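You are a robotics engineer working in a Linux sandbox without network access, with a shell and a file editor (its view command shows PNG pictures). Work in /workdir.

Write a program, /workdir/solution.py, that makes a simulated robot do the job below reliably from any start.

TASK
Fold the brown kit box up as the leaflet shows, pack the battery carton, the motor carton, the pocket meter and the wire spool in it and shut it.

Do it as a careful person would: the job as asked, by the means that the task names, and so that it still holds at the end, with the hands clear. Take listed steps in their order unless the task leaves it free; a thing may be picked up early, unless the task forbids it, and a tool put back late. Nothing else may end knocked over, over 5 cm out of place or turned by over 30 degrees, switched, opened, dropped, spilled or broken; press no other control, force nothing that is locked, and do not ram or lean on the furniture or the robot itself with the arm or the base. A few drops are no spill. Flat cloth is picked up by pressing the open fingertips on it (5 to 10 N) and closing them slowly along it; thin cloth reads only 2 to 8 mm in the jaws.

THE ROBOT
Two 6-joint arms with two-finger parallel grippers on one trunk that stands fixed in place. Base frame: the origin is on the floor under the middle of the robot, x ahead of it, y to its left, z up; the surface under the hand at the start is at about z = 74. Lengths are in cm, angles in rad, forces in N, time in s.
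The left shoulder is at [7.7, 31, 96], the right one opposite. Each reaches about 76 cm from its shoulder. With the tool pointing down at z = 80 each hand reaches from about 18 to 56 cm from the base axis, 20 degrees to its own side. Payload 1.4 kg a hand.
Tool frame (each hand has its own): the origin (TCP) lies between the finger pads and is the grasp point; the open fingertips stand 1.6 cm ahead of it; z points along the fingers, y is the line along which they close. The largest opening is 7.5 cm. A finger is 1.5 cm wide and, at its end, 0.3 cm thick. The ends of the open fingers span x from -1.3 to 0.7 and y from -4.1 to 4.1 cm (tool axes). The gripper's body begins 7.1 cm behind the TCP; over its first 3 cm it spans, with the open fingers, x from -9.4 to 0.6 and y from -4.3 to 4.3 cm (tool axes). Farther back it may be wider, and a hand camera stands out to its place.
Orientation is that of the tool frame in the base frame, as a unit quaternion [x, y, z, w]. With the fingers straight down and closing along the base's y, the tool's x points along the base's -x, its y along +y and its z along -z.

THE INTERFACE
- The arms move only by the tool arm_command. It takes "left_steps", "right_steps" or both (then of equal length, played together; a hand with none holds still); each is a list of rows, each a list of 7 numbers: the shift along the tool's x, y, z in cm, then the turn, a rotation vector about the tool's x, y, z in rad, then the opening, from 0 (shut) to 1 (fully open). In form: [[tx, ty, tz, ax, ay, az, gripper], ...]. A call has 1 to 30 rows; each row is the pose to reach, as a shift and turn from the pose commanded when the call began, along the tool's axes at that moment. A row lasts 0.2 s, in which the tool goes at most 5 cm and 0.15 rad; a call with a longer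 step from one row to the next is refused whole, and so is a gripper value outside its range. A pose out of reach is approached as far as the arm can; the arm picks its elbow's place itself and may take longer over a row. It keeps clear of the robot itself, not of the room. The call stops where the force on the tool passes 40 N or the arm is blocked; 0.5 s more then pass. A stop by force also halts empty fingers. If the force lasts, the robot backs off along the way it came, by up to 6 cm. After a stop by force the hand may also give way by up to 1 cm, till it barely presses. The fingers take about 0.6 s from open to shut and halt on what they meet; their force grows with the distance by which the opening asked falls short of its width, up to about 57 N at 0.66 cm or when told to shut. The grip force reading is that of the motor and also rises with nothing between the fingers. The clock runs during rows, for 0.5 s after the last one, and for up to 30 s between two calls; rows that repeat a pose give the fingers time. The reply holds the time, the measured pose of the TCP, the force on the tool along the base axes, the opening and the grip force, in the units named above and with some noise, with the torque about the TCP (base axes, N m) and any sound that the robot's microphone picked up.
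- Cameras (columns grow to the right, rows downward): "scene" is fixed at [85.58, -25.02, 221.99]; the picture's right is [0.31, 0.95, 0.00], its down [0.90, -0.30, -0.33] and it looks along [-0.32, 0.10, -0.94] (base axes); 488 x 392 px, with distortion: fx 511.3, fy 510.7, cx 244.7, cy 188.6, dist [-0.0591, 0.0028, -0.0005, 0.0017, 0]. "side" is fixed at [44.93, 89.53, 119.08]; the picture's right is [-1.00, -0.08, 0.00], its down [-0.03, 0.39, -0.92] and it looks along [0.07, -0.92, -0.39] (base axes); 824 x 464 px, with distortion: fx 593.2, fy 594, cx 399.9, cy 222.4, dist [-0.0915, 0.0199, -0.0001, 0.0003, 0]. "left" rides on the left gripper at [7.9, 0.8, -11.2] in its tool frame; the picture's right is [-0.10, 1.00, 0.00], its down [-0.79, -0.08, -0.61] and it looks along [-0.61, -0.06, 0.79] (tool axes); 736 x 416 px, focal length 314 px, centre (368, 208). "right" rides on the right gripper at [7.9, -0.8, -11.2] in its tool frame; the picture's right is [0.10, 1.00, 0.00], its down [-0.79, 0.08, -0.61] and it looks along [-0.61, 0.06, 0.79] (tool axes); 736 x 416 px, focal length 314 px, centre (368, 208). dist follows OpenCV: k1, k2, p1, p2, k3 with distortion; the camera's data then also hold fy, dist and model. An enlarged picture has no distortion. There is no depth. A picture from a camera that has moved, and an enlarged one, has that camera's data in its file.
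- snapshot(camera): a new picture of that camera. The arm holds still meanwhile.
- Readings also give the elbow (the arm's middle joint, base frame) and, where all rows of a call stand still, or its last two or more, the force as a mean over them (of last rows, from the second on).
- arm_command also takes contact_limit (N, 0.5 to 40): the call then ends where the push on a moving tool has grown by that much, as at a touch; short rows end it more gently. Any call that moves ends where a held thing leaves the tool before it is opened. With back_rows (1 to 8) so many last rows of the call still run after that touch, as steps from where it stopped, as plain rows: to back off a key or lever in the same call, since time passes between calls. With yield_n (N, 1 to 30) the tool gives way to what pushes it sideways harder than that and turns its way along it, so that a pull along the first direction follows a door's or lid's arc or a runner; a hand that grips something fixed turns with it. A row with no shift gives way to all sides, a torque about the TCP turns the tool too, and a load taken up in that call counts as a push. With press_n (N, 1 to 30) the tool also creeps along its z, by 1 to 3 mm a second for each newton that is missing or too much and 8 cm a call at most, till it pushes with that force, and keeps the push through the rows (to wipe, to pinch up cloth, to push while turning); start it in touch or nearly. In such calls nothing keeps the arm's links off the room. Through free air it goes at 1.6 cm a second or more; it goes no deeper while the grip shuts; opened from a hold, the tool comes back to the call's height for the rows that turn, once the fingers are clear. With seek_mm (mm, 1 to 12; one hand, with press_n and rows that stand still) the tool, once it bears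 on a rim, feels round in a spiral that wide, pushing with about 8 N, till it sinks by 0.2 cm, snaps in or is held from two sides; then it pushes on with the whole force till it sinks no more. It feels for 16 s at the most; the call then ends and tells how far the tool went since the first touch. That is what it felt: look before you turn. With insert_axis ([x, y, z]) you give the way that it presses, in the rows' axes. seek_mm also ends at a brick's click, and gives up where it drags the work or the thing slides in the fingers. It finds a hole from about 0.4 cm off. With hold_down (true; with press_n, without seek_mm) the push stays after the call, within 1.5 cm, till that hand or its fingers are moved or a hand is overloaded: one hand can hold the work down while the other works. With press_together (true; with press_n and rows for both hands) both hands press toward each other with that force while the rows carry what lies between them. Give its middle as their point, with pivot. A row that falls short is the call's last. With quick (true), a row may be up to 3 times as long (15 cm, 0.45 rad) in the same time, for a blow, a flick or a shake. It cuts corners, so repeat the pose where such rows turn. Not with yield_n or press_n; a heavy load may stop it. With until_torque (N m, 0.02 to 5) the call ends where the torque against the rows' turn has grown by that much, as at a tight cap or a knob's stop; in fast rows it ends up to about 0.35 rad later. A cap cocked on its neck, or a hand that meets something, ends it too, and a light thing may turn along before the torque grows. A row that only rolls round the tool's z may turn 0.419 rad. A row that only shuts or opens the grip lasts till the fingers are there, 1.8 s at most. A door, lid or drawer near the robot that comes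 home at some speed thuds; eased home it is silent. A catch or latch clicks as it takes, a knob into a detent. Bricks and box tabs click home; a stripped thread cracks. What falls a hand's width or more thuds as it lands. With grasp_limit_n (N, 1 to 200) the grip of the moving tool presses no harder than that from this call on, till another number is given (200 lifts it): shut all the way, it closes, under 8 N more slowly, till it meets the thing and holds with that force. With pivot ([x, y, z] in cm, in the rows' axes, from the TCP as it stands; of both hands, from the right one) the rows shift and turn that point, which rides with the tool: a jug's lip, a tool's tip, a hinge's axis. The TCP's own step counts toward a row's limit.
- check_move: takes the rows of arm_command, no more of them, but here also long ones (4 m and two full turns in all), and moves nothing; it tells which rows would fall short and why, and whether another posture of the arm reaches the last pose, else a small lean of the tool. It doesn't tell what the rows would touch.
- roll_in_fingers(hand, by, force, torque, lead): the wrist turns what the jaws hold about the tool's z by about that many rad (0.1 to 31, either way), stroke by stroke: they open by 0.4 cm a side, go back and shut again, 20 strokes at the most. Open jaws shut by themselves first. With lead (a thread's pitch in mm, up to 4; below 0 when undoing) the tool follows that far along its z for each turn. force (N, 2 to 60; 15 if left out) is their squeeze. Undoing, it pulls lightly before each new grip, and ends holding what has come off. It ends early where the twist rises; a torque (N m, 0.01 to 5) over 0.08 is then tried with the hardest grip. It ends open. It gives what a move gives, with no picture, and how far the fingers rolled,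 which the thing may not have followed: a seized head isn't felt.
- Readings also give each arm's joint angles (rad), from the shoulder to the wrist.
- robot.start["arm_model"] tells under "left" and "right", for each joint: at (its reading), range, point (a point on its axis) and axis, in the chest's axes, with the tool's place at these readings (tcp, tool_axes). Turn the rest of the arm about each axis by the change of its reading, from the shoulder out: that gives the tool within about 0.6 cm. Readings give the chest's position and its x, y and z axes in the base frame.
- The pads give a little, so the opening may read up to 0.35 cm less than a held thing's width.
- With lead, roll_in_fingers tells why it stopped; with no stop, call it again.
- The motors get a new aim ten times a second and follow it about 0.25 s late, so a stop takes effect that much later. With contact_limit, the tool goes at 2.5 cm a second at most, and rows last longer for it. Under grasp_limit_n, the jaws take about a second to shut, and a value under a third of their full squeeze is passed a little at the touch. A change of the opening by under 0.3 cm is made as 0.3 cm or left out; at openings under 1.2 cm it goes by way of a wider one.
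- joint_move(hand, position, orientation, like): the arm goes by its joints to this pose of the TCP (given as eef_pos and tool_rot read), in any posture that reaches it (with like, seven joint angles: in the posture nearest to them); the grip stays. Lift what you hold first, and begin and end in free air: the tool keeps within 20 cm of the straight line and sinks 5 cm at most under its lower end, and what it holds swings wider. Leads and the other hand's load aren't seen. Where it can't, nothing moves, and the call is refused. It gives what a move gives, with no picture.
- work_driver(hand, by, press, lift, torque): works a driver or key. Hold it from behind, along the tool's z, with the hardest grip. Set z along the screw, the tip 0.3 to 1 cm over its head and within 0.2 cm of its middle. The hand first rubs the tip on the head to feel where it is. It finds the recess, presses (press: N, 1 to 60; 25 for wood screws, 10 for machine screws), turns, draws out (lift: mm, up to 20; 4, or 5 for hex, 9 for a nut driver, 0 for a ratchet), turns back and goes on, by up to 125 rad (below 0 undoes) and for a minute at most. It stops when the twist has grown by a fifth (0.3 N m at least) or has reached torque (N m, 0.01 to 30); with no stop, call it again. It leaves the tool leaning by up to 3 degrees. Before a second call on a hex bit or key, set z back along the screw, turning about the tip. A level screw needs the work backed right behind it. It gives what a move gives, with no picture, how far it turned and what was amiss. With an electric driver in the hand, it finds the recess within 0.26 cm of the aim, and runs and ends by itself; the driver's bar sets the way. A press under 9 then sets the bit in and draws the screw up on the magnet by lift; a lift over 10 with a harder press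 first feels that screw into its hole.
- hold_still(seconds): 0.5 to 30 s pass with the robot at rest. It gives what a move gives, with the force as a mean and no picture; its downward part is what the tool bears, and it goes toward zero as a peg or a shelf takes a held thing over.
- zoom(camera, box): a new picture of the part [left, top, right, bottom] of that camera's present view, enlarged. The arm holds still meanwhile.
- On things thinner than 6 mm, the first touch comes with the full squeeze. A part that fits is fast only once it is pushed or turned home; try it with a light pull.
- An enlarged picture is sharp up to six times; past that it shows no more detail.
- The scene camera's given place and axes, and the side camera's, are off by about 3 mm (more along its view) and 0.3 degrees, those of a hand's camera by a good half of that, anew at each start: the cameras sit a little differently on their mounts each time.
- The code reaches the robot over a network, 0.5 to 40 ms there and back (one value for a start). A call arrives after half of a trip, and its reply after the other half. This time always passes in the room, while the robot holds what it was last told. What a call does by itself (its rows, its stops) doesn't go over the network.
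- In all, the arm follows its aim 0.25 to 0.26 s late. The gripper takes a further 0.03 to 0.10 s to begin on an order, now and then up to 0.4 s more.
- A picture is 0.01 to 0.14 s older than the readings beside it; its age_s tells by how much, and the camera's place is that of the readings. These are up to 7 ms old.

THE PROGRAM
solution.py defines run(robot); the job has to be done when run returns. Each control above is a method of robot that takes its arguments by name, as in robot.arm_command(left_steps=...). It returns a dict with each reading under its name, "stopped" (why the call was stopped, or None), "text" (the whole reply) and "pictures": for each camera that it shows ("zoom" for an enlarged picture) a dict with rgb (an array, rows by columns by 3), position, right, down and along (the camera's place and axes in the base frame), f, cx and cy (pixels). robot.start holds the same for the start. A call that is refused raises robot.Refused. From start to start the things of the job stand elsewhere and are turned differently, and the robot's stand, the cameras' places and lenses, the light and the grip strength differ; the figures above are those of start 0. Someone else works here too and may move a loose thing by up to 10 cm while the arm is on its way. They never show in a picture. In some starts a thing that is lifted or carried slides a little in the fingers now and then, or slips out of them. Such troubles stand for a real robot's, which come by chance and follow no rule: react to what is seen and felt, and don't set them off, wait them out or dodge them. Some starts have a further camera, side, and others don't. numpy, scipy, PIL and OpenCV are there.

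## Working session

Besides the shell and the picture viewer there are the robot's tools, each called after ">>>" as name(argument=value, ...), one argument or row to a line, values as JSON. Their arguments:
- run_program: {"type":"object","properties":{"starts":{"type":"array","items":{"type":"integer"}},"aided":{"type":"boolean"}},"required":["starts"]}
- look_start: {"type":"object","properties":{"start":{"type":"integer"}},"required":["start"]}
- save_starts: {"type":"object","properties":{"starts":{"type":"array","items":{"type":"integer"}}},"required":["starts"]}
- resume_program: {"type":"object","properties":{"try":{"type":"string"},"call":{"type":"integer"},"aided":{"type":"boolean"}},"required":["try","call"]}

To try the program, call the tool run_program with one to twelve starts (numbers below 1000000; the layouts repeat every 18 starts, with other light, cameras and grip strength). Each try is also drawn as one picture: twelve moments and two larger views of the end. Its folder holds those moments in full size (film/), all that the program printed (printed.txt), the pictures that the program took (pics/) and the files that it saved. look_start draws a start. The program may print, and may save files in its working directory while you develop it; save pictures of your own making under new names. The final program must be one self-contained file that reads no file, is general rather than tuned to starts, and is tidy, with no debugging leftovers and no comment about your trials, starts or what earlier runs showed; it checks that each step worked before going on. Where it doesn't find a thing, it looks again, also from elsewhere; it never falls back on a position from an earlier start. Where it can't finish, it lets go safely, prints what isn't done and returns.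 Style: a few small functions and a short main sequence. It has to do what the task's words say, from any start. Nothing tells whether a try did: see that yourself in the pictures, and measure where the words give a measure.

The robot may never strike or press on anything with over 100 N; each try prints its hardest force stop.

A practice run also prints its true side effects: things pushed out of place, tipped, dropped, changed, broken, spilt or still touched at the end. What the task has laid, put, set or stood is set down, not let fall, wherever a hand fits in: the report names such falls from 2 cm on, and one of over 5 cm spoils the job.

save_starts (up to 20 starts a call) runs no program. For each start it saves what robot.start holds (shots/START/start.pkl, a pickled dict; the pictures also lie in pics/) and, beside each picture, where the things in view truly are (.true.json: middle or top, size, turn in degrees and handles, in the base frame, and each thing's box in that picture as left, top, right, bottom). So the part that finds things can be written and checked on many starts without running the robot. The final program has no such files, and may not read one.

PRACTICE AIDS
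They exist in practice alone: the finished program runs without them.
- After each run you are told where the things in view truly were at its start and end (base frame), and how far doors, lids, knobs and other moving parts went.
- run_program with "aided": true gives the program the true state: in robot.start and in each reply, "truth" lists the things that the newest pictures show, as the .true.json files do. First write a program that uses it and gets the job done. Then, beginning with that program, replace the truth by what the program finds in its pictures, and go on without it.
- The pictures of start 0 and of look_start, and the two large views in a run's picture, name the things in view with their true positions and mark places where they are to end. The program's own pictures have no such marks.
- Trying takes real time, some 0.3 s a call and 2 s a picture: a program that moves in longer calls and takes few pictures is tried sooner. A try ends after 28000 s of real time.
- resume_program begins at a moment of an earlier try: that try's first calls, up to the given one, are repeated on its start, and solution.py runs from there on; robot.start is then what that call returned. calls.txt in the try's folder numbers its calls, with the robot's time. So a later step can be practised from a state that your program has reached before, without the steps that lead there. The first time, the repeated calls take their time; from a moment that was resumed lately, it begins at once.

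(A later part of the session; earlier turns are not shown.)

```bash
cd /workdir; cat src/d_items.py; cat src/b_see.py
```

```text
# ---------------------------------------------------------------- finding the things to pack

SIZES = {'battery carton': (5.9, 5.2, 1.6), 'motor carton': (5.5, 3.2, 2.2),
         'pocket meter': (6.2, 3.4, 2.0), 'wire spool': (4.2, 4.2, 2.1)}
HUES = {'battery carton': 277, 'motor carton': 222, 'pocket meter': 0, 'wire spool': 130}
CARD_HUE = 32
RING = np.array([(cos(a), sin(a)) for a in range(0, 360, 10)])
CELL = 0.125
ROBOT_FRONT = 18.0
FINGER = [(0.7, 0.3, 1.8), (-1.3, 0.3, 1.8), (0.7, 1.4, -2.2), (-3.5, 1.4, -2.2)]     # its outer side, from its pad


@dataclass
class Item:
    name: str
    size: tuple
    frame: Frame

    def round(self):
        return self.name == 'wire spool' and self.size[0] == self.size[1]

    def corners(self):
        base = RING if self.round() else [(1, 1), (-1, 1), (-1, -1), (1, -1)]
        return self.frame.world([(x / 2, y / 2, z) for x, y in base for z in (0, 1)] * np.array(self.size))

    def distance(self, points):
        """From the item's footprint, seen from above."""
        return length((abs(self.frame.local(points)[..., :2]) - np.array(self.size[:2]) / 2).clip(0))


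def top_view(picture, centre, radius):
    """The table seen from above: its points, colours relative to the bare table, and their slopes."""
    grid = table_grid(centre, radius, CELL, 1)
    view = sample(smoothed(picture), project(picture, grid)) + 15
    seen = ~np.isnan(view[..., 0])
    if seen.mean() < 0.05:
        raise Trouble('the place is out of the picture')
    light = view[seen & (view.sum(-1) >= np.median(view[seen].sum(-1)))]
    grey = light[light[:, 2] / light[:, 0] >= np.median(light[:, 2] / light[:, 0])]
    view /= np.median(grey, 0)
    slopes = np.nan_to_num(np.gradient(np.log(view), axis=(1, 0)))
    return grid, cv2.cvtColor(np.nan_to_num(view), cv2.COLOR_RGB2HSV), slopes


def has_hue(hsv, hue):
    return (abs((hsv[..., 0] - hue + 180) % 360 - 180) < 24) & (hsv[..., 1] > 0.09) & (hsv[..., 2] > 0.15)


def silhouette(item, eye, z):
    """Points round the item as seen from `eye` against the level z, and the outward bearing at each."""
    rays = item.corners() - eye
    hull = cv2.convexHull((eye + rays * (z - eye[2]) / rays[:, 2:])[:, :2].astype(np.float32))[:, 0]
    sides = np.roll(hull, -1, 0) - hull
    ends = np.cumsum(length(sides))
    way = np.linspace(0, ends[-1], 60, endpoint=False)
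    k = np.searchsorted(ends, way)
    return hull[k] + sides[k] * (1 - (ends[k] - way) / length(sides[k]))[:, None], bearing(-sides[k, 0], sides[k, 1])


def match_items(grid, hsv, slopes, coloured, eye):
    """(score, item) of each kind of item near the middle of a patch: an edge all round it, and bare table beyond."""
    middle = len(grid) // 2
    busy = np.maximum(coloured, np.tanh(np.hypot(*slopes).max(-1) / 0.08))
    scores = []
    for c, s in RING:
        edge = (abs(c * slopes[0] + s * slopes[1]) - abs(c * slopes[1] - s * slopes[0])).max(-1)
        scores.append(np.tanh(edge.clip(0) / 0.04) - np.roll(busy, (-round(4.5 * s), -round(4.5 * c)), (0, 1)))
    windows = np.lib.stride_tricks.sliding_window_view(np.array(scores), (33, 33), (1, 2))
    for name, (a, b, c) in SIZES.items():
        best = -np.inf, None
        for size, unusual in (((a, b, c), 0), ((a, c, b), 0.15)):
            for yaw in range(0, 180, 4):
                points, out = silhouette(Item(name, size, Frame(*grid[middle, middle, :2], yaw)), eye, grid[0, 0, 2])
                i, j = (((points - grid[0, 0, :2]) / CELL).round().astype(int) - 16).clip(0, windows.shape[1] - 1).T
                total = windows[(out / 10).round().astype(int) % 36, j, i].mean(0) - unusual
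                if total.max() > best[0]:
                    j, i = np.array(np.unravel_index(total.argmax(), total.shape)) + middle - 16
                    best = total.max(), Item(name, size, Frame(*grid[j, i, :2], yaw))
        score, item = best
        inside = hsv[item.distance(grid) == 0]
        shares = {other: min(has_hue(inside, hue).mean(), 0.25) for other, hue in HUES.items()}
        if hsv[item.distance(grid) < 0.6, 2].all() and has_hue(inside, CARD_HUE).mean() < 0.6:
            yield score + shares.pop(name) - max(shares.values()), item


def spot_items(picture, centre, radius):
    """The items in a picture, by name: told by their shape and, unless glare hides it, by their colour."""
    half, matches, found = 64, [], {}
    grid, hsv, slopes = top_view(picture, centre, radius + half * CELL)
    masks = np.array([has_hue(hsv, hue) for hue in HUES.values()] + [hsv[..., 2] > 1.2], np.float32)
    peaks = {(round(radius / CELL),) * 2}
    for mask in masks if radius else ():
        heat = cv2.GaussianBlur(mask, (0, 0), 1.4 / CELL)[half:-half, half:-half]
        tops = np.argwhere((heat > 0.1) & (heat == cv2.dilate(heat, np.ones((31, 31)))))
        peaks.update(sorted(map(tuple, tops), key=lambda top: -heat[top])[:3])
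    for j, i in peaks:
        patch = np.s_[..., j:j + 2 * half + 1, i:i + 2 * half + 1]
        matches += match_items(grid[patch[1:]], hsv[patch[1:]], slopes[(*patch, slice(None))], masks[:-1][patch].max(0),
                               picture['position'])
    for score, item in sorted(matches, key=lambda match: -match[0]):
        if score > 0.45 and item.name not in found and all(o.distance(item.frame.origin) > 0.5 for o in found.values()):
            found[item.name] = item
    return found


def find_items(bot, names):
    """Look for the items from above, then more widely, then with the left hand's camera."""
    bot.park()
    bot.frame = TABLE
    missing, middle = set(names), TABLE.world((46, 18, 0))
    for spot, radius in ((None, 28), (None, 45), ((32, 12), 20), ((52, 0), 20), ((55, 28), 20), ((30, 38), 20)):
        centre = middle if spot is None else TABLE.world((*spot, 0))
        picture = bot.scene_picture(centre, radius) if spot is None else look_down(bot, 'left', centre, 32)
        found = spot_items(picture, centre, radius)
        bot.items.update({name: found[name] for name in found if spot is None or name in missing})
        missing -= set(found)
        if not missing:
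            return
    raise Trouble(f'the {" and the ".join(sorted(missing))} could not be found')


def bare_table(bot):
    """A function that gives, for points of the table, how far it is bare all round them (the items apart)."""
    centre = TABLE.world((42, 0, 0))
    grid, hsv, slopes = top_view(bot.scene_picture(centre, 44), centre, 50)
    steep = np.hypot(*cv2.GaussianBlur(np.concatenate(slopes), (0, 0), 2).reshape(slopes.shape)).max(-1)
    taken = (steep > 0.015) | (hsv[..., 1] > 0.2) | (hsv[..., 2] < 0.45)
    for item in bot.items.values():
        taken &= item.distance(grid) > 2
    room = cv2.distanceTransform((~taken).astype(np.uint8), cv2.DIST_L2, 5) * CELL
    return lambda points: np.nan_to_num(sample(room, (np.atleast_2d(points)[:, :2] - grid[0, 0, :2]) / CELL))


# ---------------------------------------------------------------- moving the things to pack

def item_grip(place, tilt, gap, height=0):
    """The jaws round an item that lies at `place`, closing along that frame's y."""
    return Goal((place.x, place.y, 1.15 + height), place.R @ ry(tilt) @ DOWN, gap, point=(0, 0, 1))


def fits(bot, item, grip, height):
    """Can the left hand come down to this grip from that height, clear of the table, the walls and the other items?"""
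    hull = np.r_[HULL[:2] * (1, (grip.gap + 1) / 8, 1), HULL[2:]]
    hull = TABLE.world(grip.p + (hull - grip.point) @ grip.R.T)
    low, room = hull[:, 2] < TABLE_Z + 3.3, np.where(np.arange(len(hull)) < 2, 0.7, 3.5)
    if bot.walls_up:
        fingers = [(x, side * (grip.gap / 2 + y), z) for x, y, z in FINGER for side in (1, -1)]
        out = abs(bot.box.local(TABLE.world(grip.p + (fingers - grip.point) @ grip.R.T))[:, :2]).max(1)
        if out.max() > 8.3 and out.min() < 9.6:
            return False
    return (hull[2:, 2].min() > TABLE_Z + 0.9 and hull[:, 0].min() > ROBOT_FRONT
            and all((other.distance(hull) > room)[low].all() for other in bot.items.values() if other.name != item.name)
            and bot.reaches('left', grip, grip.by(0, 0, height), elbow=0.75 if -grip.R[2, 2] > cos(48) else 0.45))


def plan_move(bot, item, places, steepest, height):
    """The most upright grip that suits both the item and one of the places: (from, to, tilt, width)."""
    sides = [(turn, item.size[0]) for turn in range(0, 360, 20)] if item.round() else [
        (0, item.size[1]), (180, item.size[1]), (90, item.size[0]), (270, item.size[0])]
    sides.sort(key=lambda side: (side[1], -cos(item.frame.yaw + side[0] + 20)))
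    for tilt in (0, -10, 10, -20, 20, -28, -35, -41, -46, -50):
        for turn, width in sides if abs(tilt) <= steepest else ():
            start = item.frame.shifted(0, 0, turn)
            if fits(bot, item, item_grip(start, tilt, min(OPEN, width + 2.4)), 5):
                for end in places:
                    if fits(bot, item, item_grip(end, tilt, width + 1.2), height):
                        return start, end, tilt, width
    return None


def move_one(bot, names, places, steepest, height):
    """Move the first of the items that can be moved to a free one of the places."""
    for name in names:
        others = [other for other in bot.items.values() if other.name != name]
        free = [place for place in places if all(other.distance(place.origin) > 3.3 for other in others)]
        if plan_move(bot, bot.items[name], free, steepest, height):
            return move_item(bot, name, free, steepest, height)
    raise Trouble(f'there is no way to move the {" or the ".join(names)}')


def move_item(bot, name, places, steepest, height):
    """Pick an item up, looking at it again from close by, and set it down at one of the places."""
    for _ in range(4):
        item = bot.items[name]
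        plan = plan_move(bot, item, places, steepest, height)
        if plan is None:
            raise Trouble(f'there is no way to move the {name}')
        start, end, tilt, width = plan
        wide = item_grip(start, tilt, min(OPEN, width + 2.4))
        bot.hop('left', wide.but(p=wide.p - 4 * wide.R[:, 2] + 2.5 * Z, gap=OPEN), 7.5)
        seen = spot_items(bot.hand_picture('left'), item.frame.origin, 0).get(name)
        if seen is None:
            find_items(bot, [name])
            continue
        bot.items[name] = seen
        if length(seen.frame.origin - item.frame.origin) < 1.5:
            break
    else:
        raise Trouble(f'the {name} does not lie still')
    start, end, tilt, width = plan_move(bot, seen, places, steepest, height) or plan
    grasp(bot, name, item_grip(start, tilt, min(OPEN, width + 2.4)), width)
    carry(bot, name, item_grip(end, tilt, 0), width, height)
    bot.items[name] = Item(name, seen.size, end.shifted(0, 0, seen.frame.yaw - start.yaw))


def grasp(bot, name, wide, width):
    bot.hop('left', wide.by(0, 0, 2.8), 3.9)
    bot.settle('left')
    bot.move('left', wide.but(F=-1.2 * Z), speed=5)
    if bot.where('left')[2] > wide.p[2] + 0.9:
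        raise Trouble(f'a finger came down on the {name}')
    bot.take('left', wide.but(gap=0), f'the {name}', (width - 0.7, width + 0.4), grip=22, hold=6)


def carry(bot, name, end, width, height):
    """Carry the held item low over the table, at `height` only over the box's wall, and set it down."""
    def go(goals, speed):
        bot.move('left', goals, speed=speed)
        bot.check('left', f'the {name}', (width - 1, OPEN))
    here = bot.goal('left').by(0, 0, 3)
    go(here, 6)
    if height > 3:
        way = np.linspace(here.p, end.p + 3 * Z, 40)
        outside = way[abs(bot.box.local(TABLE.world(way))[:, :2]).max(1) > 15]
        edge = end.but(p=outside[-1]) if len(outside) else here
        go([edge, edge.by(0, 0, height - 3)], 12)
    go(end.by(0, 0, height), 12)
    go([end.by(0, 0, 0.6), end.by(0, 0, 0.3 * (height > 3), F=-2 * Z)], 6)
    bot.move('left', bot.goal('left').but(gap=width + 1.2, F=-Z), hold=2)
    bot.move('left', end.by(0, 0, max(height, 4), gap=width + 1.2), speed=8)
# ---------------------------------------------------------------- cameras

def project(camera, points):
    d = np.asarray(points) - camera['position']
    depth = np.maximum(d @ camera['along'], 1e-3)
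    x, y = d @ camera['right'] / depth, d @ camera['down'] / depth
    if 'dist' in camera:
        k1, k2, p1, p2, k3 = camera['dist']
        r2 = np.minimum(x * x + y * y, 2)
        k = 1 + k1 * r2 + k2 * r2 ** 2 + k3 * r2 ** 3
        x, y = x * k + 2 * p1 * x * y + p2 * (r2 + 2 * x * x), y * k + p1 * (r2 + 2 * y * y) + 2 * p2 * x * y
    return np.stack([camera['cx'] + camera['f'] * x, camera['cy'] + camera.get('fy', camera['f']) * y], -1)


def moved_camera(camera, R, shift):
    return {**camera, 'position': R @ camera['position'] + shift, **{k: R @ camera[k] for k in ('right', 'down', 'along')}}


def hand_camera(arm, q, picture):
    """The picture, with its camera where it truly was."""
    (p0, R0), (p, R), mount = arm.nominal(q)[:2], arm.actual(q)[:2], arm.errors[3]
    Q = R @ turn(mount[:3], 0.2) @ R0.T
    return moved_camera(picture, Q, p + R @ (R0.T @ (picture['position'] - p0) + 0.2 * mount[3:]) - Q @ picture['position'])


def sample(image, pixels):
    """The image's values at the pixels, NaN outside it."""
    flat = pixels.astype(np.float32).reshape(-1, pixels.shape[-2], 2)
    values = cv2.remap(image, flat, None, cv2.INTER_LINEAR, borderValue=(np.nan,) * 4)
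    return values.reshape(pixels.shape[:-1] + image.shape[2:])


def table_grid(centre, radius, step, z=0):
    ticks = np.arange(-round(radius / step), round(radius / step) + 1) * step
    x, y = np.meshgrid(centre[0] + ticks, centre[1] + ticks)
    return np.stack([x, y, 0 * x + TABLE_Z + z], -1)


def smoothed(picture):
    return cv2.GaussianBlur(picture['rgb'].astype(np.float32), (0, 0), 0.8)


# ---------------------------------------------------------------- finding the card by its outline

HALF_BLANK = [(3.02, 19.27), (3.2, 19.58), (6.33, 19.58), (6.5, 19.27), (8.08, 19.27), (8.38, 14.08), (8.77, 14.08),
              (8.96, 14.82), (12.23, 14.82), (13.24, 12.88), (13.24, 8.92), (13.44, 8.92), (13.44, -8.92),
              (13.24, -8.92), (13.24, -12.38), (12.23, -14.35), (8.96, -14.35), (8.27, -14.04), (8.27, -14.62),
              (8.9, -14.75), (10.0, -15.4), (10.75, -16.3), (12.2, -18.98), (12.2, -29.06), (8.27, -30.58),
              (8.27, -31.3), (7.67, -31.3), (6.54, -35.25)]
BLANK = np.array(HALF_BLANK + [(-x, y) for x, y in HALF_BLANK[::-1]])


def outline(corners, height, keep=lambda x, y: True):
    """Rows of (point, direction, outward normal) along a clockwise outline."""
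    rows = []
    for a, b in zip(corners, np.roll(corners, -1, 0)):
        d = (b - a) / length(b - a)
        if length(b - a) > 1.2:
            rows += [((*a + t * d, height), (*d, 0), (-d[1], d[0], 0))
                     for t in np.arange(0.4, length(b - a) - 0.3, 0.4) if keep(*a + t * d)]
    return np.array(rows)


FLAT = outline(BLANK, 0.28, lambda x, y: not (7.5 < abs(x) < 9.5 and 13.5 < abs(y) < 15.5))
ENDS = outline(BLANK, 0.28, lambda x, y: y < -15 or y > 15.5)
FLAP = outline(BLANK, 0.28, lambda x, y: y < -31)
RIM = np.array([(-8.79, 9.29), (8.79, 9.29), (8.79, -9.35), (-8.79, -9.35)])
TRAY = outline(RIM, 5.0, lambda x, y: y > -8)
BACK = outline(RIM, 5.0, lambda x, y: y < -9.3)


def placed(edges, frame, camera):
    """The outline in the base frame; of a face that is turned to the camera, it is the foot that shows."""
    edges = edges @ frame.R.T
    edges[:, 0] += frame.origin
    facing = ((camera['position'] - edges[:, 0]) * edges[:, 2]).sum(1) > 0
    edges[facing, 0, 2] = TABLE_Z
    return edges


def brownness(picture):
    rgb = smoothed(picture)
    return np.where(rgb[..., 0] > 35, (rgb[..., 0] - rgb[..., 2]) / (rgb[..., 0] + rgb[..., 2] + 20), np.nan)


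def search_outline(picture, edges, guess, radius, yaws):
    """The frame, to about 0.5 cm, at which the outline best follows the picture's brown edges."""
    step, reach = 0.5, 76
    grid = table_grid(guess.origin, radius + reach * step, step)
    brown = sample(brownness(picture), project(picture, grid))
    slope = np.nan_to_num(np.stack(np.gradient(brown)[::-1], -1))
    slope = cv2.GaussianBlur(slope / np.maximum(1, length(slope) / 0.06)[..., None], (0, 0), 1.3)
    best = -np.inf, guess
    for yaw in guess.yaw + yaws:
        points, _, normals = placed(edges, Frame(guess.x, guess.y, yaw), picture).transpose(1, 0, 2)
        rays = points - picture['position']
        cells = ((points + rays * (TABLE_Z - points[:, 2:]) / rays[:, 2:] - guess.origin) / step).round().astype(int)
        pattern = np.zeros((2 * reach + 1, 2 * reach + 1, 2), np.float32)
        np.add.at(pattern, (cells[:, 1] + reach, cells[:, 0] + reach), -normals[:, :2])
        _, score, _, (i, j) = cv2.minMaxLoc(cv2.matchTemplate(slope, pattern, cv2.TM_CCORR))
        if score > best[0]:
            best = score, Frame(*grid[j + reach, i + reach, :2], yaw)
    return best[1]


def find_edges(brown, camera, edges, span):
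    """Pixels within `span` of the outline where brown ends, the normals there, and which were found."""
    points, along, outward = edges.transpose(1, 0, 2)
    pixels = project(camera, points)
    normals = (project(camera, points + 0.05 * along) - pixels)[:, ::-1] * (1, -1)
    normals *= np.sign(((project(camera, points + 0.05 * outward) - pixels) * normals).sum(1))[:, None]
    normals /= length(normals)[:, None] + 1e-12
    ticks = np.arange(-span - 4, span + 4.1, 0.5)
    profile = sample(brown, pixels[:, None] + ticks[:, None] * normals[:, None])
    drop = np.nan_to_num(profile[:, 4:-12] - profile[:, 12:-4])
    row, near = np.arange(len(pixels))[:, None], drop.argmax(1)[:, None] + np.arange(4, 13)
    weight = np.nan_to_num(profile[row, near - 1] - profile[row, near + 1]).clip(0) ** 2
    offset = (weight * ticks[near]).sum(1) / (weight.sum(1) + 1e-9)
    return pixels + offset[:, None] * normals, normals, drop.max(1) > 0.08


def fit_outline(picture, model, size, spans):
    """Fit `model`, which maps `size` numbers of about unit spread to a camera and an outline.

    Returns the numbers, the share of the outline that was seen, and the (points, pixels, normals) of it.
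    """
    brown, x = brownness(picture), np.zeros(size)
    for span in spans:
        pixels, normals, found = find_edges(brown, *model(x), span)

        def misses(x):
            camera, edges = model(x)
            return np.r_[((project(camera, edges[:, 0]) - pixels) * normals).sum(1)[found], x * span / 10]
        x = least_squares(misses, x, loss='cauchy', f_scale=span / 5, x_scale=1.0, diff_step=None).x
    found[found] = abs(misses(x)[:-size]) < 1.2
    return x, found.mean(), (model(x)[1][found, 0], pixels[found], normals[found])


def fit_frame(picture, edges, guess, radius=14, yaws=np.arange(-30, 31, 2)):
    """The frame of the outline in a picture, and the share of the outline that was seen."""
    rough = search_outline(picture, edges, guess, radius, yaws)
    x, share, _ = fit_outline(picture, lambda x: (picture, placed(edges, rough.shifted(*x), picture)), 3, (8, 4, 3))
    return rough.shifted(*x), share


def find_box(bot, edges):
    """Look for the box from above, and if that fails with either hand; it becomes the present frame."""
    middle = edges[:, 0].mean(0)
    for source in ('scene', 'wide', 'right', 'left'):
        if source == 'scene':
            picture = bot.scene_picture(bot.box.world(middle), length(edges[:, 0] - middle).max() + 3)
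        elif source == 'wide':
            bot.park()
            picture = bot.scene_picture(bot.box.world(middle), 45)
        else:
            picture = look_down(bot, source, bot.box.world(middle), 30)
            bot.park(source)
        frame, share = fit_frame(picture, edges, bot.box)
        if share > 0.45:
            bot.frame = bot.box = frame
            return frame
    raise Trouble('the box is not to be seen')


def look_down(bot, hand, spot, distance):
    """A picture of a spot on the table, from as steeply above as the hand's camera gets."""
    arm, frame, bot.frame = bot.arms[hand], bot.frame, TABLE
    heading = bearing(*(spot - arm.points[0])[1::-1])
    for lean in (10, 0, -10, -20, -30):
        R = rz(heading) @ ry(lean) @ DOWN
        goal = Goal(spot - TABLE.origin - R @ (np.array([-0.4, 0, 0.92]) * distance), R, OPEN, point=(7.9, 0, -11.2))
        if bot.reaches(hand, goal):
            break
    bot.rise(hand, 8)
    bot.swing(hand, goal.about(np.array(TIP)), 5)
    bot.frame = frame
    return bot.hand_picture(hand)
```

```bash
cd /workdir; cat dev/h.py; cat B V S; ls; ls runs 2>/dev/null | tail -30
```

```text
# ================================================================ dev harness
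import pickle, sys, time, traceback
np.set_printoptions(precision=2, suppress=True, linewidth=200)
LOG = None
def say(*a): print(*a, file=LOG, flush=True)
class Rec:
    def __init__(s, robot, start, n, W=(0, (0, 0, 0))):
        s.r, s.start, s.n, s.Refused, s.T, s.seen, s.now, s.W = robot, start, n, robot.Refused, {}, {}, {}, W
        s.note(robot.start)
    def note(s, r):
        if r.get('truth'):
            s.now = {t['name'].replace('brown kit box ', '').replace('brown kit ', ''): t for t in map(s.mine, r['truth'])}; s.T.update(s.now)
        s.time = r.get('time_s', 0)
    def mine(s, t):
        t = dict(t)
        for k in ('centre', 'pivot'):
            if k in t: t[k] = rz(s.W[0]) @ t[k] + s.W[1]
        if 'yaw' in t: t['yaw'] += s.W[0]
        return t
    def align(s, box):
        t = s.T['box']; v = np.array(t['centre']) - s.T['lid flap']['pivot']; a = box.yaw - bearing(-v[0], v[1])
        s.W = a, (box.origin - rz(a) @ t['centre']) * (1, 1, 0); s.T = {n: s.mine(t) for n, t in s.T.items()}; s.seen = {}; say('world offset', box.origin - t['centre'], '%.2f' % a)
    def __getattr__(s, name):
        def f(**k):
            s.n += 1; r = getattr(s.r, name)(**k); s.note(r)
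            ex = [l[:150] for l in r['text'].split('\n') if l and not l.startswith(('left_', 'right_', 'time_s', 'chest', 'left joints', 'right joints', 'stops so far'))] if name == 'arm_command' else []
            if ex or r.get('stopped'): say('#%d !!' % s.n, ex, r.get('stopped'))
            return r
        return f
def caller():
    f = [x for x in traceback.extract_stack() if x.name not in ('play', 'move', 'swing', 'hop', 'rise', 'caller', 'report', '_play', '_wait', 'wait', 'halted', 'settle', '_scene', '_hand', 'keep', 'park', 'take', 'attempt')]
    return '%s.%s:%d' % (f[-2].name[:9], f[-1].name[:12], f[-1].lineno)
def true_box(bot):
    t = bot.robot.T['box']; return Frame(*t['centre'][:2], t['yaw'] % 360 - 180)
def report(bot, hands, tag=''):
    R = bot.robot; T = R.now; o = '#%d %s %s' % (R.n, caller(), tag)
    N = {n: t['now'] for n, t in T.items() if 'now' in t and abs(t['now'] - R.seen.get(n, 0)) > 1.9}; R.seen.update(N)
    o += ' '.join('%s=%.0f' % (''.join(w[0] for w in n.split()).upper() + ('g' if 'wing' in n else ''), v) for n, v in sorted(N.items()))
    if 'box' in T:
        t = T['box']; d = bot.box.local(np.array(t['centre'])) - (0, 0, .1); dy = true_box(bot).yaw - bot.box.yaw
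        if 'lid' in T and T['lid']['pivot'][2] > 74.3:
            v = true_box(bot).local(np.array(T['lid']['pivot'])); o += ' b~%.0f' % bearing(v[2] - d[2] - .14, -v[1] - 9.15)
        if abs(d).max() > .17 or abs(dy) > 1.2 or t['tilt']: o += ' B%.1f,%.1f,%.1f y%.0f t%s' % (*d, dy, t['tilt'])
    for n, t in T.items():
        if n.split()[-1] in ('carton', 'meter', 'spool'):
            c = np.r_[t['centre'], t['tilt'] / 10]
            if n in R.seen and length(c - R.seen[n]) > (.25 if R.stage in ('pack', 'clear_table') else 15): o += ' %s@%.1f,%.1f,%.1f y%.0f t%s' % (n[:4], *bot.frame.local(c[:3]), t['yaw'], t['tilt']); R.seen[n] = c
            R.seen.setdefault(n, c)
    if R.stage == 'shut' and bot.gap('right') > 5: o += ' felt%.0f' % felt_lid(bot)
    for h in hands:
        w = bot.where(h); o += ' |%s g%.2f %.1f,%.1f,%.1f e%.1f,%.1f,%.1f F%.0f,%.0f,%.0f' % (h[0], bot.gap(h), *w, *(w - bot.goal(h).p), *np.array(bot.reading[h + '_contact_force']) @ bot.frame.R)
    say(o.replace('-0.0', '0').replace('0.0,', '0,').replace('-0,', '0,') if 0 else o.replace('-0.0', '0.0'))
_P, _W, _S, _H = Bot.play, Bot.wait, Bot.scene_picture, Bot.hand_picture
def _play(bot, paths, grip=None, jolts=2):
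    try: return _P(bot, paths, grip, jolts)
    finally: report(bot, paths)
def _wait(bot, s): _W(bot, s); report(bot, [], 'wait ')
PICS = []
def keep(bot, pic, kind):
    PICS.append(dict(kind=kind, n=bot.robot.n, tag=caller(), stage=bot.robot.stage, box=(bot.box.x, bot.box.y, bot.box.yaw), truth=dict(bot.robot.T), fresh=list(bot.robot.now),
                     cam={k: v for k, v in pic.items() if k != 'rgb'}, png=cv2.imencode('.png', pic['rgb'])[1]))
    return pic
def _scene(bot, *a): return keep(bot, _S(bot, *a), 'scene')
def _hand(bot, h): return keep(bot, _H(bot, h), h)
Bot.play, Bot.wait, Bot.scene_picture, Bot.hand_picture = _play, _wait, _scene, _hand
def print(*a, **k):
    if k: return __builtins__['print'](*a, **k) if isinstance(__builtins__, dict) else __builtins__.print(*a, **k)
    say('== !', *a, [f.lineno for f in traceback.extract_tb(sys.exc_info()[2])][1:] if sys.exc_info()[2] else '')
_FL = find_lid
def find_lid(bot):
    r = _FL(bot); T = bot.robot.T; say('== lid', r, *[round(T[k]['now']) for k in ('back wall', 'lid', 'lid flap') if k in T]); return r
def freeze(v):
    if isinstance(v, dict): return {k: freeze(x) for k, x in v.items()}
    if type(v).__name__ in ('Arm', 'Frame', 'Goal', 'Item'): return ('!', type(v).__name__, freeze(vars(v)))
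    return v
def thaw(v):
    if isinstance(v, dict): return {k: thaw(x) for k, x in v.items()}
    if isinstance(v, tuple) and len(v) == 3 and isinstance(v[0], str) and v[0] == '!':
        o = object.__new__(globals()[v[1]]); vars(o).update(thaw(v[2])); return o
    return v
def run(robot):
    global LOG
    LOG = open('log.txt', 'w'); saved, first = {}, 0; names = [s.__name__ for s, _ in STEPS]
    if RESUME:
        import glob
        key = lambda r: np.array(r['right_eef_pos'] + r['left_eef_pos'])
        old = min((o for t in RESUME[0].split(',') for f in glob.glob('/workdir/runs/%s_*/stages.pkl' % t) for o in [pickle.load(open(f, 'rb'))] if RESUME[1] in o),
                  key=lambda o: length(key(o[RESUME[1]]['state']['reading']) - key(robot.start)) + abs(o[RESUME[1]]['state']['reading']['time_s'] - robot.start['time_s']))
        first = names.index(RESUME[1]); o = old[RESUME[1]]; saved = old
        R = Rec(robot, old['start'], o['n'], o['W']); R.T = {**o['T'], **R.T}; bot = Bot(R); vars(bot).update(thaw(o['state']))
    else:
        R = Rec(robot, robot.start, 0); bot = Bot(R); saved['start'] = {k: v for k, v in robot.start.items() if k != 'pictures'}
        saved['start']['pictures'] = {k: dict(v) for k, v in robot.start['pictures'].items()}
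    try:
        for step, _ in STEPS[first:]:
            R.stage = step.__name__
            state = freeze({k: v for k, v in vars(bot).items() if k != 'robot'}); state['reading'] = {k: v for k, v in bot.reading.items() if k != 'pictures'}
            saved[R.stage] = pickle.loads(pickle.dumps(dict(n=R.n, T=R.T, W=R.W, state=state)))
            say('== %s call %d t=%.0f' % (R.stage, R.n, R.time))
            if R.stage == STOP: break
            step(bot) if ONCE else attempt(bot, step)
            if R.stage == 'calibrate' and R.T: R.align(bot.box); [say(h, a.errors.round(1).tolist()) for h, a in bot.arms.items()]
        else: say('== DONE call %d t=%.0f' % (R.n, R.time))
    except Exception as e:
        say('== FAIL', R.stage, repr(e), '' if isinstance(e, GivenUp) else traceback.format_exc()[-700:], [(f.name, f.lineno) for f in traceback.extract_tb(e.__traceback__)][1:])
    finally:
        say('== END', ' '.join('%s=%.0f' % (''.join(w[0] for w in n.split()).upper() + ('g' if 'wing' in n else ''), t['now']) for n, t in sorted(R.T.items()) if 'now' in t))
        pickle.dump(saved, open('stages.pkl', 'wb')); pickle.dump(PICS, open('pics.pkl', 'wb'))
#!/bin/bash
# B final | B [STOP [TRIES STAGE]]  (X=extra file)
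cd /workdir
python3 - "$@" <<'PY'
import sys,glob,os
a=sys.argv[1:]
s='\n\n\n'.join(open(f).read().strip('\n') for f in sorted(glob.glob('src/*.py')))+'\n'
open('dev/lib.py','w').write(s)
if a[:1]!=['final']:
    s+='\nONCE=%r'%bool(os.environ.get('ONCE'))+'\nSTOP=%r\nRESUME=%r\n'%(a[0] if a else None,tuple(a[1:3]) or None)+open('dev/h.py').read()
    if os.environ.get('X'): s+=open('dev/'+os.environ['X']+'.py').read()
open('solution.py','w').write(s)
if len(a)>2:
    import pickle
    for t in a[1].split(','):
        for f in glob.glob('runs/%s_*/stages.pkl'%t): print(f.split('/')[1],pickle.load(open(f,'rb')).get(a[2],{}).get('n'))
PY
python3 -c "import runpy;runpy.run_path('/workdir/solution.py')"; python3 -m pyflakes solution.py 2>/dev/null | head
#!/bin/bash
# V RUN [grep pattern] [width] [tail]
for d in /workdir/runs/$1*; do echo "--- $(basename $d)"; grep -E "${2:-==|!!}" $d/log.txt | grep -v "^left\|^right\|^world" | sed -E "s/^(#[0-9]+) [a-z_<>]+\./\1 /; s/(!! ).*\] stopped in/\1/; s/; the commanded.*//; s/-0([, ])/0\1/g" | cut -c1-${3:-170} | tail -${4:-40}; done
#!/bin/bash
# S RUNDIR STAGE [from] [n] [width]: log lines of a stage
sed -n "/^== $2 /,\$p" /workdir/runs/$1/log.txt | sed -E "s/^(#[0-9]+) [a-z_<>]+\./\1 /; s/(!! ).*\] stopped in/\1/; s/; the commanded.*//; s/-0([, ])/0\1/g; s/ y0 t0//; s/0\.0/0/g" | grep -vE "^#[0-9]+ (look|find_items|let_go|hand_picture):" | tail -n +${3:-1} | head -${4:-30} | cut -c1-${5:-170}
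B
L
S
V
dev
mk
pics
runs
shots
solution.py
src
start0
tmp
083_start3
084_start10
085_start10
086_start10
087_start10
088_start10
089_start10
089_start11
089_start3
090_start11
091_start11
092_start3
093_start18
093_start19
093_start20
093_start21
093_start27
093_start28
094_start0
095_start19
096_start19
097_start19
098_start19
099_start36
099_start39
099_start40
099_start41
099_start42
099_start45
100_start45
```

```bash
cd /workdir; ./S 091_start11 shut 1 45 190; echo; ./S 099_start45 shut 1 40 190; echo; ./S 100_start45 shut 1 40 190
```

```text
== shut call 485 t=877
#489 clamp:1200  |l g3.31 0.3,9.1,6.7 e0.3,0.3,0.2 F0,-1,-0
#490 clamp:1200  |l g3.31 0.3,8.9,3.2 e0.3,0.1,0.2 F-2,1,1
#491 clamp:1201  wire@-3.3,3.5,1.3 y-20 t0 |l g0.87 0.3,8.9,3.2 e0.3,0.1,0.2 F2,0,1
#492 carry_tray:1212  |l g0.87 0.2,8.9,3.2 e0.2,0.1,-0.2 F0,0,-1
#493 carry_tray:1214  B0,0.4,0 batt@3.7,-2.6,1.1 y-13 t0 moto@-3.2,-2.6,1.4 y168 t0 pock@4.0,3.9,1.3 y168 t0 wire@-3.1,3.9,1.3 y-31 t0 |l g0.90 0.2,9.3,3.0 e0.2,0.5,0 F1,-1,10
#494 bring_lid_ov:1336  b~35 B0,0.4,0 |r g00 -1.0,-32.2,7.9 e0,0.1,-0.1 F0,-1,0
#495 bring_lid_ov:1336  b~35 B0,0.4,0 |r g00 -1.2,-32.2,3.3 e-0.2,0.1,-0.1 F-2,1,1
#496 bring_lid_ov:1337  b~35 B0,0.4,0 |r g00 -0.9,-14.2,2.4 e0.1,0.1,0.1 F-1,-1,2
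#497 push_lid:1221 BW=90 WT=90 b~91 B0,0.4,0 |r g00 -0.8,-8.6,4.7 e0.2,0.7,0.7 F0,-3,3 |l g0.90 0.2,9.0,2.9 e0.2,0.2,-0.1 F6,3,11
#498 push_lid:1221 L=22 b~89 B0,0.4,0 |r g7.28 -1.1,-8.7,4.0 e-0.1,0.6,0 F2,0,-6 |l g0.90 0.2,9.0,2.9 e0.2,0.2,-0.1 F4,3,15
#499 bring_lid_ov:1340 WT=88 b~91 B0,0.3,0 |l g3.31 -0.1,9.3,3.2 e-0.1,0,0.2 F-5,3,2
#500 bring_lid_ov:1341 L=59 b~91 B0,0.2,0 |r g6.99 -1.3,-8.9,4.0 e-0.3,0.4,0 F2,-2,2 |l g3.31 0,9.2,3.3 e0,-0.1,0.3 F-3,3,1
#501 bring_lid_ov:1342  b~91 B0,0.2,0 |l g2.00 0,14.1,4.8 e0,-0.2,0.3 F-1,-1,1 |r g6.99 -1.2,-8.9,4.1 e-0.2,0.4,0.1 F1,-1,1
#502 tuck_flap:1350 L=70 b~91 B0,0.2,0 |r g6.99 -1.2,-9.0,3.9 e-0.2,0.3,-0.1 F0,-1,2
#503 tuck_flap:1351  b~91 B0,0.2,0 |l g00 0.1,11.8,8.9 e0.1,-0.1,0 F4,1,0
#504 tuck_flap:1352 LF=70 b~91 B0,0.2,0 |l g00 0,8.9,8.9 e0,0,0 F7,2,-2
#505 tuck_flap:1353 BW=86 L=82 LF=91 b~86 batt@3.6,-2.9,1.1 y-13 t0 moto@-3.3,-3.0,1.4 y167 t0 pock@4.0,3.5,1.3 y168 t0 wire@-3.2,3.5,1.3 y-32 t0 |l g00 0,7.4,8.4 e0,-0.6,0.1 F1,4,0 |r g6.99
#506 tuck_flap:1354  b~87 |l g00 0.1,7.2,7.9 e0.1,-0.2,-0.1 F0,8,-1 |r g6.96 -1.3,-9.3,3.1 e-0.3,-0.1,-0.9 F-2,-6,7
#507 tuck_flap:1355 BW=90 LBE=92 L=92 LF=88 b~89 batt@3.7,-3.2,1.1 y-14 t0 |l g00 -0.5,5.1,7.1 e-0.5,-2.7,1.1 F0,1,1 |r g6.70 -1.2,-9.3,2.6 e-0.2,-0.1,-1.4 F1,-3,6
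#508 tuck_flap:1356  b~89 |l g00 0,11.6,7.1 e0,-0.2,0.1 F-4,-1,0 |r g6.67 -1.2,-9.5,2.9 e-0.2,-0.2,-1.1 F-1,-2,5
#509 tuck_flap:1357  b~90 |r g6.67 -1.2,-9.6,3.6 e-0.2,-0.3,-0.4 F-2,-4,10
#510 press_lid:1362  b~90 |l g00 -0.1,11.9,7.8 e-0.1,-0.2,-0.2 F0,0,-2
#511 press_lid:1362  b~90 |l g1.59 0,8.4,7.9 e0,0.2,-0.1 F-9,1,-0
#512 press_lid:1362  b~90 |l g1.59 0.3,8.0,7.6 e0.3,-0.2,0.5 F1,0,1
#513 press_lid:1363  b~90 |l g1.57 0.1,8.4,4.8 e0.1,0.2,-0.3 F2,-1,10
#514 press_lid:1364 wait  b~90
#515 press_lid:1365 BW=88 LBE=89 L=94 LF=85 b~87 |r g6.67 -1.3,-14.9,9.7 e-0.3,0.4,-0.3 F2,1,0 |l g1.59 -0.2,13.2,11.1 e-0.2,0,0 F5,0,-1
#516 press_lid:1366 wait  b~87
== DONE call 516 t=938
== END BW=88 FW=89 IW=91 LBE=89 LFE=90 LLWg=86 LS=89 L=94 LF=85 RBE=90 RFE=90 RLWg=88 RS=90 WT=88

== shut call 494 t=0
#496 clamp:1262  |l g3.59 0,9.2,6.6 e0,0.4,0.1 F-1,1,1
#497 clamp:1262  |l g3.59 0.2,9.0,3.1 e0.2,0.2,0.1 F3,0,0
#498 clamp:1263  |l g0.89 0.2,9.0,3.0 e0.2,0.2,0 F0,0,0
#499 carry_tray:1273  |l g0.89 0.2,9.0,3.0 e0.2,0.2,-0.4 F1,-1,-1
#500 carry_tray:1275  B-0.1,0.5,0 batt@3.6,-2.6,1.1 y169 t0 moto@-3.4,-2.9,1.4 y-11 t0 pock@3.3,3.8,1.3 y-11 t0 wire@-3.4,3.7,1.3 y117 t0 |l g0.89 0.1,9.5,2.9 e0.1,0.7,-0.1 F-3,0,9
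#501 bring_lid_ov:1425  b~27 B-0.1,0.5,0 |r g00 -1.2,-32.7,8.3 e-0.2,-0.4,0.3 F-1,0,1
#502 bring_lid_ov:1425  b~27 B-0.1,0.5,0 |r g00 -1.4,-32.7,3.7 e-0.4,-0.4,0.4 F-2,2,3
#503 bring_lid_ov:1426 BW=30 b~29 B-0.1,0.5,0 |r g00 -1.3,-14.7,2.0 e-0.3,-0.4,-0.3 F1,-2,3
#504 push_lid:1286 BW=78 b~77 B-0.1,0.5,0 |r g00 -1.3,-9.3,3.8 e-0.3,0,-0.2 F0,-6,5 |l g0.89 -0.1,9.1,2.9 e-0.1,0.3,-0.1 F4,5,14
#505 push_lid:1286 BW=90 L=22 b~89 B-0.1,0.5,0 |r g7.24 -1.5,-9.3,3.5 e-0.5,0,-0.5 F0,-1,-2 |l g0.89 0,9.1,2.9 e0,0.3,-0.1 F2,4,14
#506 bring_lid_ov:1429 L=28 b~91 B-0.1,-0.3,0 batt@3.6,-3.4,1.1 y168 t0 moto@-3.5,-3.7,1.4 y-11 t0 pock@3.4,3.0,1.3 y-11 t0 wire@-3.4,2.8,1.3 y117 t0 |l g3.27 -0.1,8.8,3.3 e-0.1,-0.5,0.3 F7,
#507 bring_lid_ov:1430 L=67 b~91 B-0.1,-0.3,0 |r g6.94 -1.5,-9.3,3.5 e-0.5,0,-0.5 F-1,-3,2 |l g3.27 -0.1,8.8,3.3 e-0.1,-0.5,0.3 F-1,3,-0
#508 bring_lid_ov:1431  b~91 B-0.1,-0.3,0 |l g1.97 0.2,14.3,4.7 e0.2,0,0.2 F-10,-5,3 |r g6.94 -1.4,-9.5,3.4 e-0.4,-0.2,-0.6 F-1,0,1
#509 tuck_flap:1439 L=78 b~91 B-0.1,-0.3,0 |r g6.94 -1.4,-9.6,3.3 e-0.4,-0.3,-0.7 F-1,-2,2
#510 tuck_flap:1440  b~91 B-0.1,-0.3,0 |l g00 0,11.9,8.7 e0,0,-0.2 F10,2,-2
#511 tuck_flap:1441  b~91 B-0.1,-0.3,0 |l g00 0,8.7,8.8 e0,-0.2,-0.1 F7,1,0
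#512 tuck_flap:1442 L=84 LF=57 b~91 B-0.1,-0.3,0 |l g00 -0.4,5.8,9.2 e-0.4,-2.2,0.8 F-1,0,0 |r g6.94 -1.4,-9.6,2.7 e-0.4,-0.3,-1.3 F1,-2,4
#513 tuck_flap:1443 LF=46 b~91 B-0.1,-0.3,0 |l g00 -0.6,4.5,8.9 e-0.6,-2.9,0.9 F-2,0,1 |r g6.94 -1.4,-9.6,2.6 e-0.4,-0.3,-1.4 F-1,-4,6
#514 tuck_flap:1444 L=86 LF=38 b~90 |l g00 -0.6,4.7,7.0 e-0.6,-3.1,1.1 F-1,0,1 |r g6.64 -1.5,-9.5,3.0 e-0.5,-0.2,-1.0 F0,-3,10
#515 tuck_flap:1445  b~90 |l g00 -0.2,11.7,6.6 e-0.2,-0.1,-0.3 F0,0,-2 |r g6.64 -1.4,-9.5,3.4 e-0.4,-0.3,-0.6 F-1,-3,9
#516 tuck_flap:1446 LF=34 b~91 moto@-3.5,-3.4,1.4 y-11 t0 |r g6.62 -1.5,-9.6,3.9 e-0.5,-0.3,-0.1 F-2,-7,14
#517 press_lid:1451  b~91 |l g00 -0.1,11.9,7.7 e-0.1,-0.1,-0.3 F9,1,-2
#518 press_lid:1451 LF=31 b~91 |l g1.51 0,8.3,8.0 e0,0.1,0 F2,1,-0
#519 press_lid:1451  b~91 |l g1.51 0.2,8.3,7.5 e0.2,0.1,0.4 F0,-1,1
#520 press_lid:1452 LF=19 b~91 |l g1.51 0.2,8.4,5.3 e0.2,0.2,0.2 F1,-1,13
#521 press_lid:1453 wait  b~91 batt@3.6,-3.1,1.1 y168 t0 wire@-3.5,3.1,1.3 y117 t0
#522 press_lid:1454 BW=59 LBE=88 L=56 RBE=89 b~59 |r g6.64 -1.4,-15.6,9.5 e-0.4,-0.3,-0.5 F0,-1,-1 |l g1.51 0,13.3,10.9 e0,0.1,-0.2 F-8,1,-2
#523 press_lid:1455 wait  b~59
== ! shut: the lid did not stay shut [1465]
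#529 clamp:1262  b~53 |l g3.32 0,9.0,6.6 e0,0.2,0.1 F-1,1,0
#530 clamp:1262  |l g3.32 0.2,9.0,3.4 e0.2,0.2,0.4 F5,-1,1
#531 clamp:1263 IW=94 |l g0.86 0.2,9.0,3.4 e0.2,0.2,0.4 F2,1,1
#532 carry_tray:1273  |l g0.86 0.2,9.0,3.4 e0.2,0.2,0 F1,-1,-0
#533 carry_tray:1275  |l g0.86 0.1,9.1,3.3 e0.1,0.3,0.3 F-2,-2,11
#534 bring_lid_ov:1425  |r g00 -1.3,-32.8,8.2 e-0.3,-0.4,0.2 F-1,0,0
#535 bring_lid_ov:1425  |r g00 -1.3,-32.9,3.8 e-0.3,-0.6,0.5 F3,-2,-1
#536 bring_lid_ov:1426 BW=53 b~53 |r g00 -1.2,-14.7,2.1 e-0.2,-0.4,-0.3 F3,-2,-3
#537 push_lid:1286 BW=85 L=45 b~84 |r g00 -1.2,-9.3,4.0 e-0.2,0,0 F0,-5,4 |l g0.89 0,8.7,3.2 e0,-0.1,0.2 F2,4,15
#538 push_lid:1286 BW=76 L=53 b~76 B-0.2,0.1,0 y-1 t0 moto@-3.6,-3.1,1.4 y-12 t0 pock@3.3,3.3,1.3 y-12 t0 |r g7.24 -1.7,-9.5,2.9 e-0.7,-0.2,-1.1 F0,-1,-4 |l g0.89 0,8.8,3.2 e0,0,0.2 F1,3,15

== shut call 494 t=974
#496 clamp:1262 BW=27 FW=89 IW=91 LBE=91 LFE=90 LS=89 RBE=92 RFE=90 RS=89 WT=88 |l g3.59 0,9.0,6.6 e0,0.2,0.1 F-1,1,0
#497 clamp:1262  |l g3.59 0.3,9.0,3.1 e0.3,0.2,0.1 F1,0,2
#498 clamp:1263  |l g0.89 0.2,9.0,2.9 e0.2,0.2,-0.1 F1,0,0
#499 carry_tray:1273  |l g0.89 0.1,9.0,3.0 e0.1,0.2,-0.4 F1,0,-2
#500 carry_tray:1275  B-0.1,0.5,0 |l g0.89 0.1,9.5,2.9 e0.1,0.7,-0.1 F1,-2,10
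#501 bring_lid_ov:1431 L=11 LF=67 RLWg=86 b~27 B-0.1,0.5,0 |r g00 -1.1,-32.8,8.4 e-0.1,-0.4,0.4 F2,-1,1
#502 bring_lid_ov:1431  b~27 B-0.1,0.5,0 |r g00 -1.4,-32.7,3.7 e-0.4,-0.4,0.4 F-2,1,2
#503 bring_lid_ov:1432 BW=30 b~29 B-0.1,0.5,0 |r g00 -1.5,-14.7,1.9 e-0.5,-0.4,-0.4 F0,-2,1
#504 push_lid:1286 BW=79 L=13 b~79 B-0.1,0.5,0 |r g00 -1.2,-9.2,3.9 e-0.2,0.1,-0.1 F1,-2,5 |l g0.89 0,9.1,2.9 e0,0.3,-0.1 F1,7,15
#505 push_lid:1286 BW=90 L=22 b~90 B-0.1,0.5,0 felt27 |r g7.24 -1.4,-9.2,3.6 e-0.4,0,-0.4 F-2,0,-3 |l g0.89 0,9.1,2.9 e0,0.3,-0.1 F3,4,14
#506 bring_lid_ov:1435 L=28 b~91 B0,-0.3,0 felt28 |l g3.29 -0.1,8.8,3.3 e-0.1,-0.5,0.3 F-2,0,1
#507 bring_lid_ov:1436 L=67 b~91 B0,-0.3,0 felt68 |r g6.94 -1.4,-9.3,3.5 e-0.4,0,-0.5 F-2,-3,1 |l g3.27 -0.1,8.8,3.3 e-0.1,-0.5,0.3 F-2,3,1
#508 bring_lid_ov:1438  b~91 felt68 |l g1.97 0.1,14.3,4.7 e0.1,0,0.2 F-6,-4,2 |r g6.94 -1.3,-9.2,3.4 e-0.3,0.1,-0.6 F0,0,1
#509 tuck_flap:1451  b~91 felt70 |r g6.94 -1.3,-9.3,3.5 e-0.3,0,-0.5 F-2,-1,2
#510 tuck_flap:1455  b~91 felt70 |l g00 0.2,12.1,8.7 e0.2,0.2,-0.2 F7,2,-2
#511 tuck_flap:1456 LF=70 b~91 felt70 |l g00 -0.1,9.1,8.8 e-0.1,0.2,-0.2 F4,2,-1
#512 tuck_flap:1457 BW=86 L=82 LF=68 RBE=89 b~86 felt78 |l g00 -0.2,6.3,8.9 e-0.2,-1.6,0.6 F0,0,1 |r g6.94 -1.4,-9.6,2.8 e-0.4,-0.4,-1.2 F0,-1,4
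#513 tuck_flap:1458 BW=90 LF=57 b~91 felt84 |l g00 -0.6,4.6,8.9 e-0.6,-2.8,0.9 F1,0,1 |r g6.94 -1.4,-9.3,2.4 e-0.4,0,-1.6 F0,-2,4
#514 tuck_flap:1459 L=86 LF=42 b~91 felt89 |l g00 -0.6,4.8,7.0 e-0.6,-3.1,1.0 F0,0,1 |r g6.94 -1.4,-9.6,2.6 e-0.4,-0.4,-1.4 F-1,-3,7
#515 tuck_flap:1460 LF=37 b~91 felt89 |l g00 0,11.7,7.0 e0,-0.2,0 F-3,-1,0 |r g6.67 -1.3,-9.6,2.9 e-0.3,-0.3,-1.1 F-1,-2,6
#516 tuck_flap:1461  b~91 felt90 |r g6.64 -1.3,-9.7,3.5 e-0.3,-0.4,-0.5 F-4,-5,10
#517 press_lid:1466 LF=35 b~91 felt90 |l g00 -0.2,12.0,7.7 e-0.2,0,-0.3 F3,0,-1
#518 press_lid:1466  b~91 felt90 |l g1.46 0,8.2,7.8 e0,0,-0.2 F2,0,0
#519 press_lid:1466  b~91 felt90 |l g1.46 0.1,8.2,7.4 e0.1,0,0.3 F1,1,1
#520 press_lid:1467 LF=19 b~91 felt91 |l g1.46 0.2,8.4,5.2 e0.2,0.2,0.1 F1,-1,13
#521 press_lid:1468 wait  b~91 felt91
#522 press_lid:1469 BW=60 LBE=88 LLWg=87 L=56 b~60 felt3 |r g6.64 -1.4,-15.5,9.4 e-0.4,-0.2,-0.6 F0,0,-1 |l g1.46 -0.1,13.0,10.7 e-0.1,-0.2,-0.4 F-8,2,-2
#523 press_lid:1470 wait  b~60 felt3
== FAIL shut Trouble('the lid did not stay shut') Traceback (most recent call last):
  File "solution.py", line 1627, in run
    step(bot) if ONCE else attempt(bot, step)
    ~~~~^^^^^
  File "solution.py", line 1480, in shut
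    raise Trouble('the lid did not stay shut')
<run_path>.Trouble: the lid did not stay shut
 [('shut', 1480)]
== END BW=59 FW=89 IW=93 LBE=88 LFE=90 LLWg=87 LS=89 L=56 LF=40 RBE=89 RFE=90 RLWg=86 RS=89 WT=87
```

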